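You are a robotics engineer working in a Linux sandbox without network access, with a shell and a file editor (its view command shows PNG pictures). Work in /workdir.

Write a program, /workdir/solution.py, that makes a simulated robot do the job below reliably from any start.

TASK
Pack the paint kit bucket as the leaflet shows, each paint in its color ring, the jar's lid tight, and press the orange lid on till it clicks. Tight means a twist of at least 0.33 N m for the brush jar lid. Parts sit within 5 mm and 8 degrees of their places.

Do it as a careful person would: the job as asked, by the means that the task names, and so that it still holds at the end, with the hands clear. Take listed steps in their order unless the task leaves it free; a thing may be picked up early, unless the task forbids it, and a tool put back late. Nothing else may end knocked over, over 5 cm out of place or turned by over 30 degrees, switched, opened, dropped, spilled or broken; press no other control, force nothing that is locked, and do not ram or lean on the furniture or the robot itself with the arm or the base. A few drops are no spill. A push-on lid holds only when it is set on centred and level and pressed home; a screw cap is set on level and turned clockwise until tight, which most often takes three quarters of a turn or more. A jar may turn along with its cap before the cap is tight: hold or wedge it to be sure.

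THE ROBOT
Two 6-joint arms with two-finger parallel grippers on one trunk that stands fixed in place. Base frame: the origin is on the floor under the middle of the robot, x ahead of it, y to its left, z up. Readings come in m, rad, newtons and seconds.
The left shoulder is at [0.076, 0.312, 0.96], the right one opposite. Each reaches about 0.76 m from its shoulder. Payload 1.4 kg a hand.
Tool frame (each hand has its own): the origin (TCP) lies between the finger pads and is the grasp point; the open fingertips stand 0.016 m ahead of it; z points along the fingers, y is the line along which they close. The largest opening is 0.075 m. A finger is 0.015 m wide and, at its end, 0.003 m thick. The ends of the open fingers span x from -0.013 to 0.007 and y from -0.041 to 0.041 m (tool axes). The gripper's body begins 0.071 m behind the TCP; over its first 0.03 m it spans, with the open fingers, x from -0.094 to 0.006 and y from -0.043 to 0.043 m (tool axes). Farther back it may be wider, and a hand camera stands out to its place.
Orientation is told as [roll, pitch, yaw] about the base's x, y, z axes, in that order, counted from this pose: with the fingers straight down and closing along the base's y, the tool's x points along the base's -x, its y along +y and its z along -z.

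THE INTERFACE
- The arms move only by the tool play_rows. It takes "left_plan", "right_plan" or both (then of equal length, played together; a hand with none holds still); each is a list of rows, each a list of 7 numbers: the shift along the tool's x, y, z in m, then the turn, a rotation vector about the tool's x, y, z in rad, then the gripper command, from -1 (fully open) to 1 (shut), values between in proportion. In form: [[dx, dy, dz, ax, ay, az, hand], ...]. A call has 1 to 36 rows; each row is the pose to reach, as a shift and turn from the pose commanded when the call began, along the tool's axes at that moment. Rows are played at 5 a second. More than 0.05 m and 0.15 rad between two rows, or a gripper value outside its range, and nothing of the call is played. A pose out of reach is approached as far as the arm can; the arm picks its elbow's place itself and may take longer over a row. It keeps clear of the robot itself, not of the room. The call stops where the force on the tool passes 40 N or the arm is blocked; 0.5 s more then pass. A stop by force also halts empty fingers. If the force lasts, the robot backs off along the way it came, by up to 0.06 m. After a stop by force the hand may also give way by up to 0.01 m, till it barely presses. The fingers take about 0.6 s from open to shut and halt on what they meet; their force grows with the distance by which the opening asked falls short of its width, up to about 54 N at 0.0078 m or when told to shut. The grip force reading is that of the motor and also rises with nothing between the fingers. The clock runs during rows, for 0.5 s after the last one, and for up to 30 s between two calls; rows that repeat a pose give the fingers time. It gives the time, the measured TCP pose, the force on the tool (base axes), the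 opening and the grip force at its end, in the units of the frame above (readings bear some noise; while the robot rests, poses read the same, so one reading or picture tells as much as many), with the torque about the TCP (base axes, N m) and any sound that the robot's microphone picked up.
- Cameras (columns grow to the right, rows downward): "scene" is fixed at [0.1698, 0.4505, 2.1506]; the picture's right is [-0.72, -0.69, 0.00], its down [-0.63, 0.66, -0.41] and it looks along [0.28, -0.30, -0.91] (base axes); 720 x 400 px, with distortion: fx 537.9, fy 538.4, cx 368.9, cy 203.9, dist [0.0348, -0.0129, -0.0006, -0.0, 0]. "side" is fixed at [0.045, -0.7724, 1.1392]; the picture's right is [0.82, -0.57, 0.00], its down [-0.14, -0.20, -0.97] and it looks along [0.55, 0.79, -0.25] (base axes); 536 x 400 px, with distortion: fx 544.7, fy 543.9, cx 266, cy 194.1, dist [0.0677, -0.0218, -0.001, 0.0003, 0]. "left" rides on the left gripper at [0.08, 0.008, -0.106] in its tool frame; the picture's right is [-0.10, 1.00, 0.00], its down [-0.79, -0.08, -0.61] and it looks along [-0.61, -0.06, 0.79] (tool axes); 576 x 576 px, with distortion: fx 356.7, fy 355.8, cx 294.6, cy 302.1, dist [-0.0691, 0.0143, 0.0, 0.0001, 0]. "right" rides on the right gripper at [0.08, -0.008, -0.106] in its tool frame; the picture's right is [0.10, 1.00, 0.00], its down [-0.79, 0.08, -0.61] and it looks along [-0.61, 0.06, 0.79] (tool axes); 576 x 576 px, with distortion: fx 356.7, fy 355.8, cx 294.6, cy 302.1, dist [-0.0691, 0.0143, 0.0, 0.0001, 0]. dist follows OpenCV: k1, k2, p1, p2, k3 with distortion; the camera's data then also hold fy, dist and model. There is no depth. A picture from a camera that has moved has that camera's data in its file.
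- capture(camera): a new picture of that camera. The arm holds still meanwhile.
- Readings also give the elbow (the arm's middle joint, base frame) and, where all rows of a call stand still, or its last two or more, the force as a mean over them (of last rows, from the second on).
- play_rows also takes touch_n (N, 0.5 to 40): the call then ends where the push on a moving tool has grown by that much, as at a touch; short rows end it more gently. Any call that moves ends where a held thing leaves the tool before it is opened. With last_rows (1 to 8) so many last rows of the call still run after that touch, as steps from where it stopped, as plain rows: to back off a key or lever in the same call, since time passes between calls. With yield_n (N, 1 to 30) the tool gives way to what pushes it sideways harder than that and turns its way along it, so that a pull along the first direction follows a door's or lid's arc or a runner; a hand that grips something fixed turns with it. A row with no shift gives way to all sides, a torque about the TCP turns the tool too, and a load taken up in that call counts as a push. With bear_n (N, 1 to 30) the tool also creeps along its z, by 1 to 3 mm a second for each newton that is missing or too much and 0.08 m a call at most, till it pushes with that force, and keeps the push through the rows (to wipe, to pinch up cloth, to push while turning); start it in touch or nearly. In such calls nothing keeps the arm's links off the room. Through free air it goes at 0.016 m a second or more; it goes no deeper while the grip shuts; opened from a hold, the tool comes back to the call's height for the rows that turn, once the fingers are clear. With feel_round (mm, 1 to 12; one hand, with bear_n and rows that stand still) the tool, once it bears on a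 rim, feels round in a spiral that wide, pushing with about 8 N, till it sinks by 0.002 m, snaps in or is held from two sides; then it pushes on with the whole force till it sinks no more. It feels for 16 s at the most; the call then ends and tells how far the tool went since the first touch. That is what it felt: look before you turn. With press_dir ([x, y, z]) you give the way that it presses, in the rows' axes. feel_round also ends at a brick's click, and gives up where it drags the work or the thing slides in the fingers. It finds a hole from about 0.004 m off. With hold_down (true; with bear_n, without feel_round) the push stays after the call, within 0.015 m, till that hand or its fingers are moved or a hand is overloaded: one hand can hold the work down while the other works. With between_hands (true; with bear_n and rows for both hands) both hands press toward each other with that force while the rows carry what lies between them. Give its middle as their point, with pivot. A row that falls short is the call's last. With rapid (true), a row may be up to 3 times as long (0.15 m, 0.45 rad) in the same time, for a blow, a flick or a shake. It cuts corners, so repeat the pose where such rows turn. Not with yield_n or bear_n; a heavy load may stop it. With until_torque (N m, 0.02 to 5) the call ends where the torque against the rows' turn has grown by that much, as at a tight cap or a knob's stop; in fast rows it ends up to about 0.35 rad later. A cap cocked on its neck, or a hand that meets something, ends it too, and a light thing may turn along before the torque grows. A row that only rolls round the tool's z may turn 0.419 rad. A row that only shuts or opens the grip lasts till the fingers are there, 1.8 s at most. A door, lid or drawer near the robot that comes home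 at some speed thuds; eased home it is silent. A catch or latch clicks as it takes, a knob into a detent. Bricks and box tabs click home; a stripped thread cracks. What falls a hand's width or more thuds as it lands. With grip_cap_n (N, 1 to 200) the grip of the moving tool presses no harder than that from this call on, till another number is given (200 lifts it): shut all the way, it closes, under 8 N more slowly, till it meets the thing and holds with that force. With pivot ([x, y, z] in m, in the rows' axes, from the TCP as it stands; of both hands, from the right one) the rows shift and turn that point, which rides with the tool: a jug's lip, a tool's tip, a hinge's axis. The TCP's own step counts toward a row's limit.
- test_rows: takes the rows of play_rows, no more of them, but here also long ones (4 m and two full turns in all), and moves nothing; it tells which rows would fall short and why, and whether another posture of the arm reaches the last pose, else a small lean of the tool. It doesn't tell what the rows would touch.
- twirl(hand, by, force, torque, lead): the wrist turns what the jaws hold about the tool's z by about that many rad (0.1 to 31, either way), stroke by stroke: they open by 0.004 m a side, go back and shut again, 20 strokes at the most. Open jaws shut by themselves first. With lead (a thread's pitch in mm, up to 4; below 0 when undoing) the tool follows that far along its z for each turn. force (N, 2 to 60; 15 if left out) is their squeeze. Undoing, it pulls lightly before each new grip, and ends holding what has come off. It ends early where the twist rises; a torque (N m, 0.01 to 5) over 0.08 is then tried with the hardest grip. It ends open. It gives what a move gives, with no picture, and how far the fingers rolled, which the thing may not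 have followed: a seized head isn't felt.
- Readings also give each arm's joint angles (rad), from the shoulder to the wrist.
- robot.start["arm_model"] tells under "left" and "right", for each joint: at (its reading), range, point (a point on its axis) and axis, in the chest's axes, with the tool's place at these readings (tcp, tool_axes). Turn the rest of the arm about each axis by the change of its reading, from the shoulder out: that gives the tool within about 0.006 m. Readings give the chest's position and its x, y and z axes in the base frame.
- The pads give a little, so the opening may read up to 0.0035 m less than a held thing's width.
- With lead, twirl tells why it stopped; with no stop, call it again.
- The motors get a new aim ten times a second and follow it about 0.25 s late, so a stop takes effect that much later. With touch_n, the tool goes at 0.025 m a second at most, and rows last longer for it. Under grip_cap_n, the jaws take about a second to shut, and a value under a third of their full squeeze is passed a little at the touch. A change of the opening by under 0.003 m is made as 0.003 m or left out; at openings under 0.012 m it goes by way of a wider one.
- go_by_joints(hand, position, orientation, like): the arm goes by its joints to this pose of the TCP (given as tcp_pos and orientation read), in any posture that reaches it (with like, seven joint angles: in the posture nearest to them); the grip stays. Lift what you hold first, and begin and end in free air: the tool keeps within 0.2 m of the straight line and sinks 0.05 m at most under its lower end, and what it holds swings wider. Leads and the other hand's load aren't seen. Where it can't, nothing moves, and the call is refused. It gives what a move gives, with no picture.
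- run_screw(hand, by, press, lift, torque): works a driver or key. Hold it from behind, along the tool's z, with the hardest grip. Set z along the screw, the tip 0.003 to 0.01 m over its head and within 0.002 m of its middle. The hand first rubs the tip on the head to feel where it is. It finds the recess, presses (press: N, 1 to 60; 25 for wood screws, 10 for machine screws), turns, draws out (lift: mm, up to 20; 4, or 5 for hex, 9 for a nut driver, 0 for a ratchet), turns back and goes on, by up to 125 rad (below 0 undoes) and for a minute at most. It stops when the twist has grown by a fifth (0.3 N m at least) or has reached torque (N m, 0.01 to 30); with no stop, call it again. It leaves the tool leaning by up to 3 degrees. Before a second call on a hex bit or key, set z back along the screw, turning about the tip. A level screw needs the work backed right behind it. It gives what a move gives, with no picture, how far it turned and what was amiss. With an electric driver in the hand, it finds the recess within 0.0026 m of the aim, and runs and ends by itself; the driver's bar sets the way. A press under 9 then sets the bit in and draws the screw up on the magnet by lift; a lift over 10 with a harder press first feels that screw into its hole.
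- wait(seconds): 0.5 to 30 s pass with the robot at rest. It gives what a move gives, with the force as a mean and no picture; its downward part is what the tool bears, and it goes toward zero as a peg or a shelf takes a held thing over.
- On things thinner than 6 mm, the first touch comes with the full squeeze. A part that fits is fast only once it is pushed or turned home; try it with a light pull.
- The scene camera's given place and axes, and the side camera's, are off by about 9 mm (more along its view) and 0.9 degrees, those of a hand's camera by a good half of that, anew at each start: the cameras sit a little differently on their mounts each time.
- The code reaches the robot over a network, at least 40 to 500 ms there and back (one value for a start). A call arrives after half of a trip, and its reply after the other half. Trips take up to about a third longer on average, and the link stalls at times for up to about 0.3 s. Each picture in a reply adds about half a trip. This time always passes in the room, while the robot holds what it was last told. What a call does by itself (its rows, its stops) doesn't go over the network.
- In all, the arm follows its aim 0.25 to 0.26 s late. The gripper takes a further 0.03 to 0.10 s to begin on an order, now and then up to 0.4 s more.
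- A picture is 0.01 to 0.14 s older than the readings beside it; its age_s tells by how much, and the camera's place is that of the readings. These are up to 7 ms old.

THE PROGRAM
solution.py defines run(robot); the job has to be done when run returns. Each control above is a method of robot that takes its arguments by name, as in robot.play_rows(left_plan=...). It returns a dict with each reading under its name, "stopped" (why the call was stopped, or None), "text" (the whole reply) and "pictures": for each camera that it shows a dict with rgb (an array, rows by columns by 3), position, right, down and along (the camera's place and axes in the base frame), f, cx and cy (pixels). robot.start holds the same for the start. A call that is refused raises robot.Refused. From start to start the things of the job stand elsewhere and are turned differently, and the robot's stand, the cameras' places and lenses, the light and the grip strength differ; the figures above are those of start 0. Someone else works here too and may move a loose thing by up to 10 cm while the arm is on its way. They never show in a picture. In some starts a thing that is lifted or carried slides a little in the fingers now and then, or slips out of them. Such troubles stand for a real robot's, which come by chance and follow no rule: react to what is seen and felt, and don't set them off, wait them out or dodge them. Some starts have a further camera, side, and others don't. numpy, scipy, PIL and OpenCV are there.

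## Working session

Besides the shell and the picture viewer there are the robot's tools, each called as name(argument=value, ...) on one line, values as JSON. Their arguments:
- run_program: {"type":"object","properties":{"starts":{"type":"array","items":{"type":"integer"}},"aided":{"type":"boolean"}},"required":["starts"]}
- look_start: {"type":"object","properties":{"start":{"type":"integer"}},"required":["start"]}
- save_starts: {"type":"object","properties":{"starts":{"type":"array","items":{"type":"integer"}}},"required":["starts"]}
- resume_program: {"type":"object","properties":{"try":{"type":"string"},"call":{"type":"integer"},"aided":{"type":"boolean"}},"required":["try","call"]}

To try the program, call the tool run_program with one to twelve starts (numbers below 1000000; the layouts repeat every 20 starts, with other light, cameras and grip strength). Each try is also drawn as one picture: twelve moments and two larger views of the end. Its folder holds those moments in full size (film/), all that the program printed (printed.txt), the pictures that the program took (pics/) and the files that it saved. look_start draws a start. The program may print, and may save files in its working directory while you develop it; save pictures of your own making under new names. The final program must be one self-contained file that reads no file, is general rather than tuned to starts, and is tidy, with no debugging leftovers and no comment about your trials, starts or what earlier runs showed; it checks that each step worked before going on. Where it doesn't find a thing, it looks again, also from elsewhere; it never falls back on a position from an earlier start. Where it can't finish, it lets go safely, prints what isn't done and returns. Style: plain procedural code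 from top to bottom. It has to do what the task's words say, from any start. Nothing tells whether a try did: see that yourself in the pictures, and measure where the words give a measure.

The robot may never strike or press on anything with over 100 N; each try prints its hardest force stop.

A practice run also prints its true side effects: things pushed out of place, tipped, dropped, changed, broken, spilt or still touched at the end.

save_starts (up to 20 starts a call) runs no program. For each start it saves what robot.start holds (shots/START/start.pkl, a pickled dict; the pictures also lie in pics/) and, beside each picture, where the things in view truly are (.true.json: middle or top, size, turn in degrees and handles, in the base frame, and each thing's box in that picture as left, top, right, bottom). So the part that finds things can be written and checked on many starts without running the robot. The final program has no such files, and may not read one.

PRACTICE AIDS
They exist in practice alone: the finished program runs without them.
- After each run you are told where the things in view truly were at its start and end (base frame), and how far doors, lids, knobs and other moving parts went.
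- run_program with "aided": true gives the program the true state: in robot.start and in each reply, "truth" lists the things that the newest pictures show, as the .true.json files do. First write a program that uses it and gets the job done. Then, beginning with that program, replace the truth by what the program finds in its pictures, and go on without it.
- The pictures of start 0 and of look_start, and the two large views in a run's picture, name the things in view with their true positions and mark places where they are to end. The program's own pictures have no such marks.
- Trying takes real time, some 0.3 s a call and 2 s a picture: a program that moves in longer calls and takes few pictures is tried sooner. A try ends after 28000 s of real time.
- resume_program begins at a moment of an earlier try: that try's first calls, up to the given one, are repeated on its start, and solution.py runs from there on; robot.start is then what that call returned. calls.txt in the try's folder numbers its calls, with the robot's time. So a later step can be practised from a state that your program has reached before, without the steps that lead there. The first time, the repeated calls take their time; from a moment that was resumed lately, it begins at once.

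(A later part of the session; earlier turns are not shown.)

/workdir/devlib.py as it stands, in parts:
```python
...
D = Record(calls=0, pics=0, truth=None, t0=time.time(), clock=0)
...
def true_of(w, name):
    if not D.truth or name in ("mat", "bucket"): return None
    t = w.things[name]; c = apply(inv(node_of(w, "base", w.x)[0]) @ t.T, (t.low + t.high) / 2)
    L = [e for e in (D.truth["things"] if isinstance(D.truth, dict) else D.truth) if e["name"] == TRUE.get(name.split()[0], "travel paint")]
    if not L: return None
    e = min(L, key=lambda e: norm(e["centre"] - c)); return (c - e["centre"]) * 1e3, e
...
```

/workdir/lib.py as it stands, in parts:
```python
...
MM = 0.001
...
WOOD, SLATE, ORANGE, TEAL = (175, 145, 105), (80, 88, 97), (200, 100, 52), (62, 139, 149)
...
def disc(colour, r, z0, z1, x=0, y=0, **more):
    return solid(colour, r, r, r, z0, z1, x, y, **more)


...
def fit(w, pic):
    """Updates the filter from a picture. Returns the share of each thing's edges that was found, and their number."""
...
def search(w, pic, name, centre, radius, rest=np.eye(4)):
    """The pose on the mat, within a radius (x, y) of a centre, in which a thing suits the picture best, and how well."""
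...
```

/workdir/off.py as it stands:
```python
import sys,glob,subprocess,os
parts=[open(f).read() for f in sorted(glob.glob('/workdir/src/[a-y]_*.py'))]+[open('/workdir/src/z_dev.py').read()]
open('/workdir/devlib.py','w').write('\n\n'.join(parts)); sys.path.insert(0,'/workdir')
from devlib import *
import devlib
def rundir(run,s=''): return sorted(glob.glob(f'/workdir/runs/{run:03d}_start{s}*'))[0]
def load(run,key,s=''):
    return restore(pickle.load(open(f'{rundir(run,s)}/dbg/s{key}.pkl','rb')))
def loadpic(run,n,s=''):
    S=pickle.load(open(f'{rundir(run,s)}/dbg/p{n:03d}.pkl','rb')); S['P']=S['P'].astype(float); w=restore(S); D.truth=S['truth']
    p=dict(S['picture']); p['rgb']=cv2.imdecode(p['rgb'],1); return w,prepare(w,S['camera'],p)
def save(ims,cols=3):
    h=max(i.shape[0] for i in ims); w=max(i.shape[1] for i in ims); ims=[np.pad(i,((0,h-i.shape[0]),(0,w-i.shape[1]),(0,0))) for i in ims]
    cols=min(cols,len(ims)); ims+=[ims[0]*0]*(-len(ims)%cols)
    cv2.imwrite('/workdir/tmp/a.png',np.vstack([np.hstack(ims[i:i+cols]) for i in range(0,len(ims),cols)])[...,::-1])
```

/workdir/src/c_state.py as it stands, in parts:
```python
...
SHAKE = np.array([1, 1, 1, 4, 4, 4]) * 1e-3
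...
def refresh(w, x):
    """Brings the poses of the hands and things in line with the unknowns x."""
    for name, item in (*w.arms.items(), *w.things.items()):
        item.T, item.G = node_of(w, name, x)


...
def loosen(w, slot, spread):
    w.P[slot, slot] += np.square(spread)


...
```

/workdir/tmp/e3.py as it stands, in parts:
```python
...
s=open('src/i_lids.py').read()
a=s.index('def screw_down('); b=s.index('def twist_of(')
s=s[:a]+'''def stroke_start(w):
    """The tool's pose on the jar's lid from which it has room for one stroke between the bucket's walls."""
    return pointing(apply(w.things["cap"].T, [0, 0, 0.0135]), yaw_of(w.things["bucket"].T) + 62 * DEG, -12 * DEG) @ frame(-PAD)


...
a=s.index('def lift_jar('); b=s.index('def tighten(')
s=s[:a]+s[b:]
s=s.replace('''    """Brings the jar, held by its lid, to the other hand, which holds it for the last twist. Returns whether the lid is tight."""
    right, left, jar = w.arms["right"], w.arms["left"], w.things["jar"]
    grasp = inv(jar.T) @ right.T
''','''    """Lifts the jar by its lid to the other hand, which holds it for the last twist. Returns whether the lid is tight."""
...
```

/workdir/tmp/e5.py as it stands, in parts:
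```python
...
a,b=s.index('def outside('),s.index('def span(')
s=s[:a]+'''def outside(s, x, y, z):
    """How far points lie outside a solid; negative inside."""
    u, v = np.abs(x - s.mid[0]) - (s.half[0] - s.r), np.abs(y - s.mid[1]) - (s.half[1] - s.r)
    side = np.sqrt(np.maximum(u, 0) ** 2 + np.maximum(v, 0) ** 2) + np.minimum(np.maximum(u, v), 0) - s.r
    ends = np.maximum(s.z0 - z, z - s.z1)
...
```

```bash
cd /workdir; ./lg 35 | cut -c1-190 | grep -v "home \|look" | tail -n +15 | head -50; cat > tmp/p4.py <<'E'
import sys; sys.path.insert(0,'/workdir')
from off import *
pics=[loadpic(35,n)+(D.truth,n) for n in (96,98,99,100,102,104,107,110,111,114,115,118,121,122,126,129)]
print([e for e in pics[0][2] if 'jar' in e['name']])
def ev(shape,show=False):
    out=[]
    for w,pic,tr,n in pics:
        w.things['cap'].shape=shape; D.truth=tr; x,P=w.x.copy(),w.P.copy(); refresh(w,w.x)
        loosen(w,w.things['cap'].slot,np.array([2.5,.3,2.5,4,15,4])*MM); loosen(w,w.arms['right'].slots[2],.5*SHAKE)
        S=fit(w,pic); a,b,c=true_of(w,'cap'),true_of(w,'caddy'),true_of(w,'jar')
        out.append(np.r_[a[0]-b[0],c[0]-b[0],S['cap'][0]*10])
        if show: print(n,out[-1],(np.array(c[1]['centre'])-b[1]['centre'])*1e3,b[1]['yaw'])
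        w.x,w.P=x,P
    out=np.array(out); print('mean',out.mean(0),'sd',out.std(0))
ev([disc(TEAL,22.5,0,16)],True)
for r in (22.2,22.8): ev([disc(TEAL,r,0,16)])
E
python tmp/p4.py; python m.py 35 96 100 101 crop=200,180,400,400 k=2.4 raw;  cp tmp/a.png tmp/b.png; python m.py 35 96 100 101 crop=200,180,400,400 k=2.4; python -c "
import cv2,numpy as np; cv2.imwrite('/workdir/tmp/a.png',np.vstack([np.clip(cv2.imread('/workdir/tmp/b.png')*1.8,0,255),cv2.imread('/workdir/tmp/a.png')]))"
```

```text
[479] lower False from [-3.1 -1.3 18.4] to [-3.4 -1.1 9.6] drop 0 Fz -0.2->11.8
[483] set_down -> False
[483] set cap w 43.9 on jar [410.8 -94.6 71.6]
[507] lower False from [0.3 0.4 14.8] to [0.7 0.7 8.8] drop 0 Fz 0.8->8.5
[518] lower False from [0.2 -0.4 17.4] to [-3. -2. 9.3] drop 0 Fz 0.5->10.5
[527] lower False from [-1.9 1.5 16.9] to [-2.3 1.1 9.5] drop 0 Fz 0.1->9.6
[532] lower False from [1.4 3. 16.5] to [-3.4 0.1 9.4] drop 0 Fz -1.0->10.1
[545] lower False from [2. -0.7 16.6] to [0.6 -0.7 8.9] drop 0 Fz 0.9->9.6
[552] lower False from [-1.5 -1.9 15.8] to [-1.6 -1.4 9.4] drop 0 Fz 0.0->9.3
[563] lower False from [-1.6 3.2 16.6] to [-1.3 2.5 9.9] drop 0 Fz 0.2->8.2
[580] lower True from [3.3 2.5 14.4] to [1.5 3.9 1.8] drop 0 Fz 1.0->1.5
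[584] set_down -> True
[592] shut 43.6
[593] clasped cap [411. -91. 831.] y161.0 t0 jar [411. -91. 795.] y-104.0 t0 cad [450. -26. 795.] y-93.0 t0
[595] turned cap [411. -91. 831.] y136.0 t0 jar [411. -91. 795.] y-106.0 t0 cad [450. -26. 795.] y-93.0 t0 F[-3. -2. 11.6] Mz 0.08 b34 o43.6
[598] opened cap [411. -92. 831.] y136.0 t0 jar [411. -92. 795.] y-106.0 t0 cad [450. -26. 795.] y-92.0 t0
[602] homed cap [411. -92. 831.] y136.0 t0 jar [411. -92. 795.] y-106.0 t0 cad [450. -26. 795.] y-92.0 t0 [-0.4 1.1 -1. ]
[603] shut 43.6
[604] clasped cap [412. -92. 831.] y136.0 t0 jar [411. -92. 795.] y-106.0 t0 cad [450. -26. 795.] y-92.0 t0
[606] turned cap [411. -92. 831.] y110.0 t0 jar [411. -92. 795.] y-108.0 t0 cad [450. -26. 795.] y-93.0 t0 F[-2. -1.4 12.5] Mz 0.06 b34 o43.6
[609] opened cap [411. -92. 831.] y110.0 t0 jar [411. -92. 795.] y-108.0 t0 cad [450. -26. 795.] y-93.0 t0
[613] homed cap [411. -92. 831.] y111.0 t0 jar [411. -92. 795.] y-107.0 t0 cad [450. -26. 795.] y-93.0 t0 [-0.5 0. -2. ]
[614] shut 43.6
[615] clasped cap [411. -92. 831.] y111.0 t0 jar [411. -92. 795.] y-107.0 t0 cad [450. -26. 795.] y-93.0 t0
[617] turned cap [410. -91. 830.] y85.0 t1 jar [410. -92. 795.] y-109.0 t0 cad [450. -26. 795.] y-93.0 t0 F[-3.6 -2.8 12.8] Mz 0.08 b34 o43.6
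[620] opened cap [410. -92. 831.] y85.0 t0 jar [410. -92. 795.] y-110.0 t0 cad [450. -26. 795.] y-93.0 t0
[624] homed cap [410. -92. 831.] y85.0 t0 jar [410. -92. 795.] y-110.0 t0 cad [450. -26. 795.] y-93.0 t0 [-0.6 0.7 -0.1]
[625] shut 43.6
[626] clasped cap [411. -92. 831.] y85.0 t0 jar [411. -92. 795.] y-109.0 t0 cad [450. -26. 795.] y-93.0 t0
[628] turned cap [410. -91. 830.] y59.0 t1 jar [410. -91. 795.] y-112.0 t0 cad [450. -27. 795.] y-93.0 t0 F[-2.7 -2.3 10.7] Mz 0.05 b34 o43.6
[631] opened cap [410. -92. 830.] y59.0 t0 jar [410. -92. 795.] y-112.0 t0 cad [450. -27. 795.] y-93.0 t0
[635] homed cap [410. -92. 830.] y59.0 t0 jar [410. -92. 795.] y-112.0 t0 cad [450. -27. 795.] y-93.0 t0 [-0.8 -0.4 -1.5]
[636] shut 43.6
[637] clasped cap [410. -92. 830.] y59.0 t0 jar [410. -92. 795.] y-112.0 t0 cad [450. -27. 795.] y-93.0 t0
[639] turned cap [409. -92. 830.] y34.0 t1 jar [409. -92. 795.] y-114.0 t0 cad [450. -27. 795.] y-93.0 t0 F[-3. -2.9 11. ] Mz 0.08 b34 o43.6
[642] opened cap [409. -92. 830.] y34.0 t0 jar [409. -92. 795.] y-114.0 t0 cad [450. -27. 795.] y-93.0 t0
[647] homed cap [409. -92. 830.] y34.0 t0 jar [409. -92. 795.] y-114.0 t0 cad [449. -27. 795.] y-93.0 t0 [-0.9 -0.1 -1.9]
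[648] shut 43.6
[648] Traceback (most recent call last):
 File "solution.py", line 1848, in run
 say(f"== STEP {i} {action.__name__[:4]} {name} real {time.time() - D.t0:.0f}"); action(w, name)
 ~~~~~~^^^^^^^^^
 File "solution.py", line 1723, in pack
 close_jar(w)
 ~~~~~~~~~^^^
 File "solution.py", line 1618, in close_jar
 tight = screw_down(w) and tighten(w)
 ~~~~~~~~~~^^^
 File "solution.py", line 1892, in screw_down
 raise RuntimeError("done")
[{'name': 'brush jar', 'centre': [0.417, -0.09, 0.795], 'size': [0.042, 0.042, 0.076], 'yaw': -106.0, 'tilt': 0, 'foot_top_z': [0.757, 0.833]}, {'name': 'brush jar lid', 'centre': [0.417, -0.086, 0.915], 'size': [0.045, 0.045, 0.016], 'yaw': 160.0, 'tilt': 9, 'foot_top_z': [0.903, 0.928]}]
96 [ 0.1  0.8  2.5 -1.3  0.1  1.   6.2] [-37. -67.   0.] -91.0
98 [ 0.4  1.  -0.4 -1.6 -0.5  0.9  5.9] [-37. -66.   0.] -92.0
99 [ 0.1  1.7 -1.3 -1.7 -0.3  0.8  6.5] [-37. -66.   0.] -92.0
100 [ 0.8  2.3 -1.3 -1.8 -0.3  0.8  5.9] [-37. -66.   0.] -92.0
102 [ 1.   1.4 -2.5 -1.5  0.  -0.2  6.1] [-37. -66.   0.] -92.0
104 [ 0.1  2.4 -2.1 -1.3  0.1 -0.3  6.1] [-37. -66.   0.] -92.0
107 [ 0.5  2.1 -2.6 -1.1  1.4 -1.1  5.7] [-37. -67.   0.] -92.0
110 [ 0.5  1.8 -2.   0.1  1.4 -1.4  6.1] [-38. -67.   0.] -92.0
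111 [ 1.1  2.  -2.4  0.   1.4 -1.4  5.5] [-38. -67.   0.] -92.0
114 [ 0.6  2.1 -1.6  0.2  1.5 -1.8  5.9] [-38. -67.   0.] -92.0
115 [ 0.4  1.8 -2.7  0.9  0.8 -2.   5.7] [-38. -67.   0.] -92.0
118 [ 1.2  2.8 -2.2  1.8  1.9 -2.1  5.6] [-39. -68.   0.] -92.0
121 [ 0.7  2.7 -2.3  1.7  2.5 -2.1  6.3] [-39. -68.   0.] -92.0
122 [ 1.   2.7 -3.2  1.8  2.5 -2.2  5.9] [-39. -68.   0.] -92.0
126 [ 0.6  2.4 -2.5 -0.3 -0.3  1.7  5.7] [-39. -68.   0.] -92.0
129 [ 0.9  2.8 -2.6 -0.8 -0.2 -2.2  6.1] [-39. -68.   0.] -92.0
mean [ 0.6  2.1 -1.8 -0.3  0.7 -0.7  6. ] sd [0.3 0.6 1.3 1.3 1.  1.3 0.3]
mean [ 0.2  1.5 -0.6 -0.3  0.7 -0.7  5.9] sd [0.4 0.6 1.3 1.3 1.  1.3 0.3]
mean [ 1.1  2.6 -3.2 -0.3  0.7 -0.7  5.9] sd [0.3 0.6 1.3 1.3 1.  1.3 0.2][ WARN:0@0.074] global loadsave.cpp:1063 imwrite_ Unsupported depth image for selected encoder is fallbacked to CV_8U.
```

View /workdir/tmp/a.png

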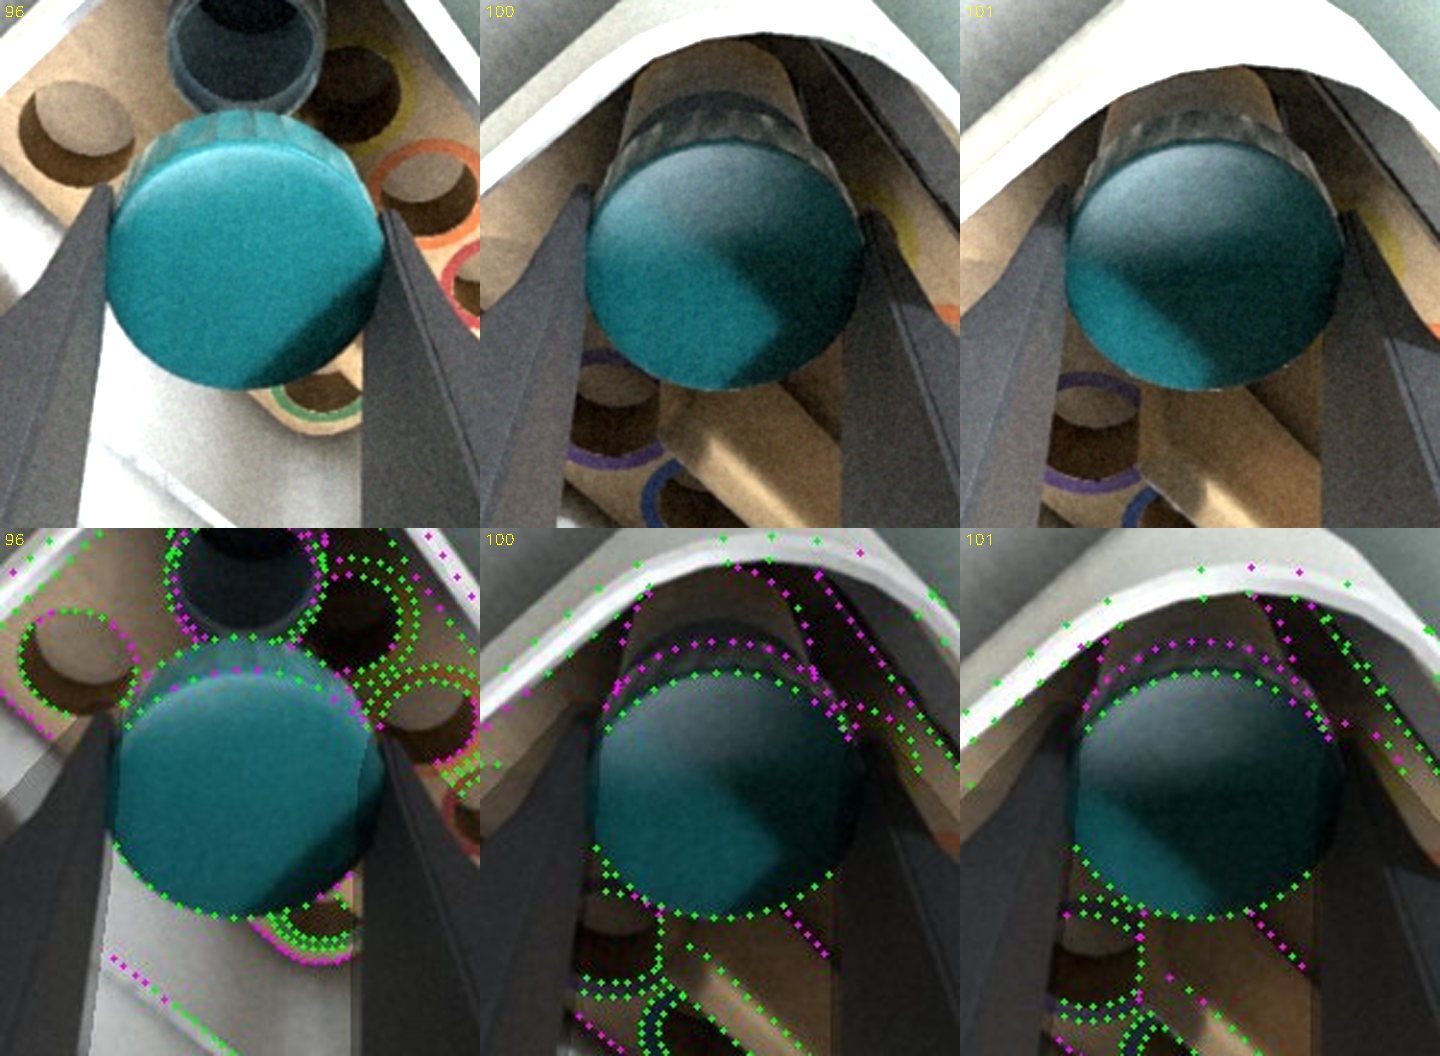

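```bash
cd /workdir; cat > pk.py <<'E'
import sys,re,glob,numpy as np
np.set_printoptions(precision=1,suppress=True)
V=lambda s:np.array([float(x) for x in s.split()])
for f in sorted(glob.glob(f'/workdir/runs/{int(sys.argv[1]):03d}_*/dbg/log.txt')):
    last=None; o={}
    for l in open(f):
        m=re.search(r'\| ([a-z]+)[ \d]* [\d.]+/\d+ err \[(.*?)\]',l)
        if m: last=m.group(1),V(m.group(2))
        m=re.search(r'lower (\w+) from \[(.*?)\] to \[(.*?)\]',l)
        if m and last and (len(sys.argv)<3 or last[0] in sys.argv[2:]):
            a,b=V(m.group(2)),V(m.group(3)); t=b-last[1]
            o.setdefault(last[0],[]).append(f"{m.group(1)[0]} true{t} r{np.hypot(*t[:2]):.1f} err{last[1]} drift{(b-a)[:2]}".replace('  ',' '))
    print(f.split('/')[3])
    for k,v in o.items(): print(k,*v,sep='\n  ')
E
python pk.py 35
```

```text
035_start0
cap
  F true[-3.1 -3.2 9. ] r4.5 err[ 2.4 2.4 -2.3] drift[-1. -0.8]
  F true[-2.9 -3.2 9. ] r4.3 err[ 1.5 1.5 -1.9] drift[-1.7 -1.7]
  F true[-2.7 -1.1 10. ] r2.9 err[ 0.2 1.2 -1.8] drift[ 0.3 -1.2]
  F true[-0.6 -2.3 9. ] r2.4 err[-0.3 -2. -0.9] drift[-1.1 -6.7]
  F true[ 3.3 -1.8 10. ] r3.8 err[-1.3 0.5 -0.6] drift[-0.3 -0.2]
  F true[ 0.3 -3.8 10. ] r3.8 err[-1.1 0.8 -0.9] drift[-0.9 -0.7]
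  F true[-2.6 2. 10. ] r3.3 err[-0.3 -0.8 -1.3] drift[-1.2 -1.9]
  F true[ 1.8 -2. 10. ] r2.7 err[ 0.2 2.9 -5. ] drift[-1.9 -0.8]
  F true[-0.8 -6.6 10. ] r6.6 err[ 1.4 2.6 -1.2] drift[-1.1 -0.3]
  F true[-3.9 -4.6 10. ] r6.0 err[ 0.5 3.5 -0.4] drift[-0.3 0.2]
  F true[-0.7 -0.5 9. ] r0.9 err[ 1.4 1.2 -0.2] drift[0.4 0.3]
  F true[-3.8 -3.5 10. ] r5.2 err[ 0.8 1.5 -0.7] drift[-3.2 -1.6]
  F true[-3.7 -0.5 10. ] r3.7 err[ 1.4 1.6 -0.5] drift[-0.4 -0.4]
  F true[-4.7 -2.4 9. ] r5.3 err[1.3 2.5 0.4] drift[-4.8 -2.9]
  F true[-0.7 -3.3 9. ] r3.4 err[ 1.3 2.6 -0.1] drift[-1.4 0. ]
  F true[-2.8 -3.4 10. ] r4.4 err[ 1.2 2. -0.6] drift[-0.1 0.5]
  F true[-3.6 0.9 10. ] r3.7 err[ 2.3 1.6 -0.1] drift[ 0.3 -0.7]
  T true[-0.9 -0.4 1. ] r1.0 err[2.4 4.3 0.8] drift[-1.8 1.4]
```

```bash
cd /workdir; ./lg 28 | tail -24 | cut -c1-220
```

```text
[1149] shut 13.2
[1149] take -> True
[1153] look 252 l all 0.87 | lid 0.87/97 err [-0.1 -1.7 -2.4] rel tilt 2.3/2
[1159] look 253 l all 0.92 | lid 0.90/98 err [-0.3 -2.5 -2.3] rel tilt 0.5/0
[1164] look 254 l all 0.90 | lid 0.88/97 err [-0. -2.8 -1.9] rel tilt 0.2/0
[1169] look 255 l all 0.91 | lid 0.90/98 err [-0.6 -2.1 -2.1] rel tilt 0.3/0
[1174] look 256 l all 0.91 | lid 0.89/97 err [-0.2 -2.6 -2.3] rel tilt 0.8/1
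[1179] lower True aside [0. 0.] from [2. -0.1 16.8] to [-0.8 -2.5 1.3] drop 0 Fz -2.2->2.3
[1179] seat True
[1180] [(array([473., -48., 895.]), -90.0, 0), (array([473., -48., 816.]), -90.0, 0)]
[1181] 8 [1.3 2.1 0.5 4.6 -2.7 4.5] F[-0.4 0.8 5.3] Mz 0.00 b-91 o13.2
[1182] [(array([473., -48., 895.]), -90.0, 0), (array([473., -48., 816.]), -90.0, 0)]
[1183] 14 [1.5 0.7 2.8 -2.4 -0.9 4.2] F[4.8 -1.8 12.5] Mz 0.01 b-91 o13.2
[1184] [(array([473., -48., 894.]), -90.0, 0), (array([473., -48., 816.]), -90.0, 0)]
[1185] 20 [2. -0.1 3.9 -6.6 -3.5 3.3] F[1.1 -0.7 16.7] Mz 0.01 b-91 o13.2
[1186] [(array([473., -47., 894.]), -90.0, 0), (array([473., -48., 816.]), -90.0, 0)]
[1187] ! play_rows {} heard: snap
[1187] 26 [3.4 -1.7 7.8 -13.8 -8.6 3.5] F[3. -0.9 22.7] Mz -0.05 b-91 o13.2
[1188] [(array([473., -48., 893.]), -90.0, 0), (array([473., -48., 816.]), -90.0, 0)]
[1189] 32 [4.1 -2.2 9.1 -17.8 -11.9 3.8] F[1.1 -0.7 27.3] Mz -0.01 b-91 o13.2
[1190] [(array([473., -48., 893.]), -90.0, 0), (array([473., -48., 816.]), -90.0, 0)]
[1194] look 257 l all 0.91 | lid 0.88/115 err [-0.1 -1.6 -3. ] rel tilt 0.2/0
[1195] [(array([473., -48., 893.]), -90.0, 0), (array([473., -48., 816.]), -90.0, 0)]
[1197] END real 1504
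```

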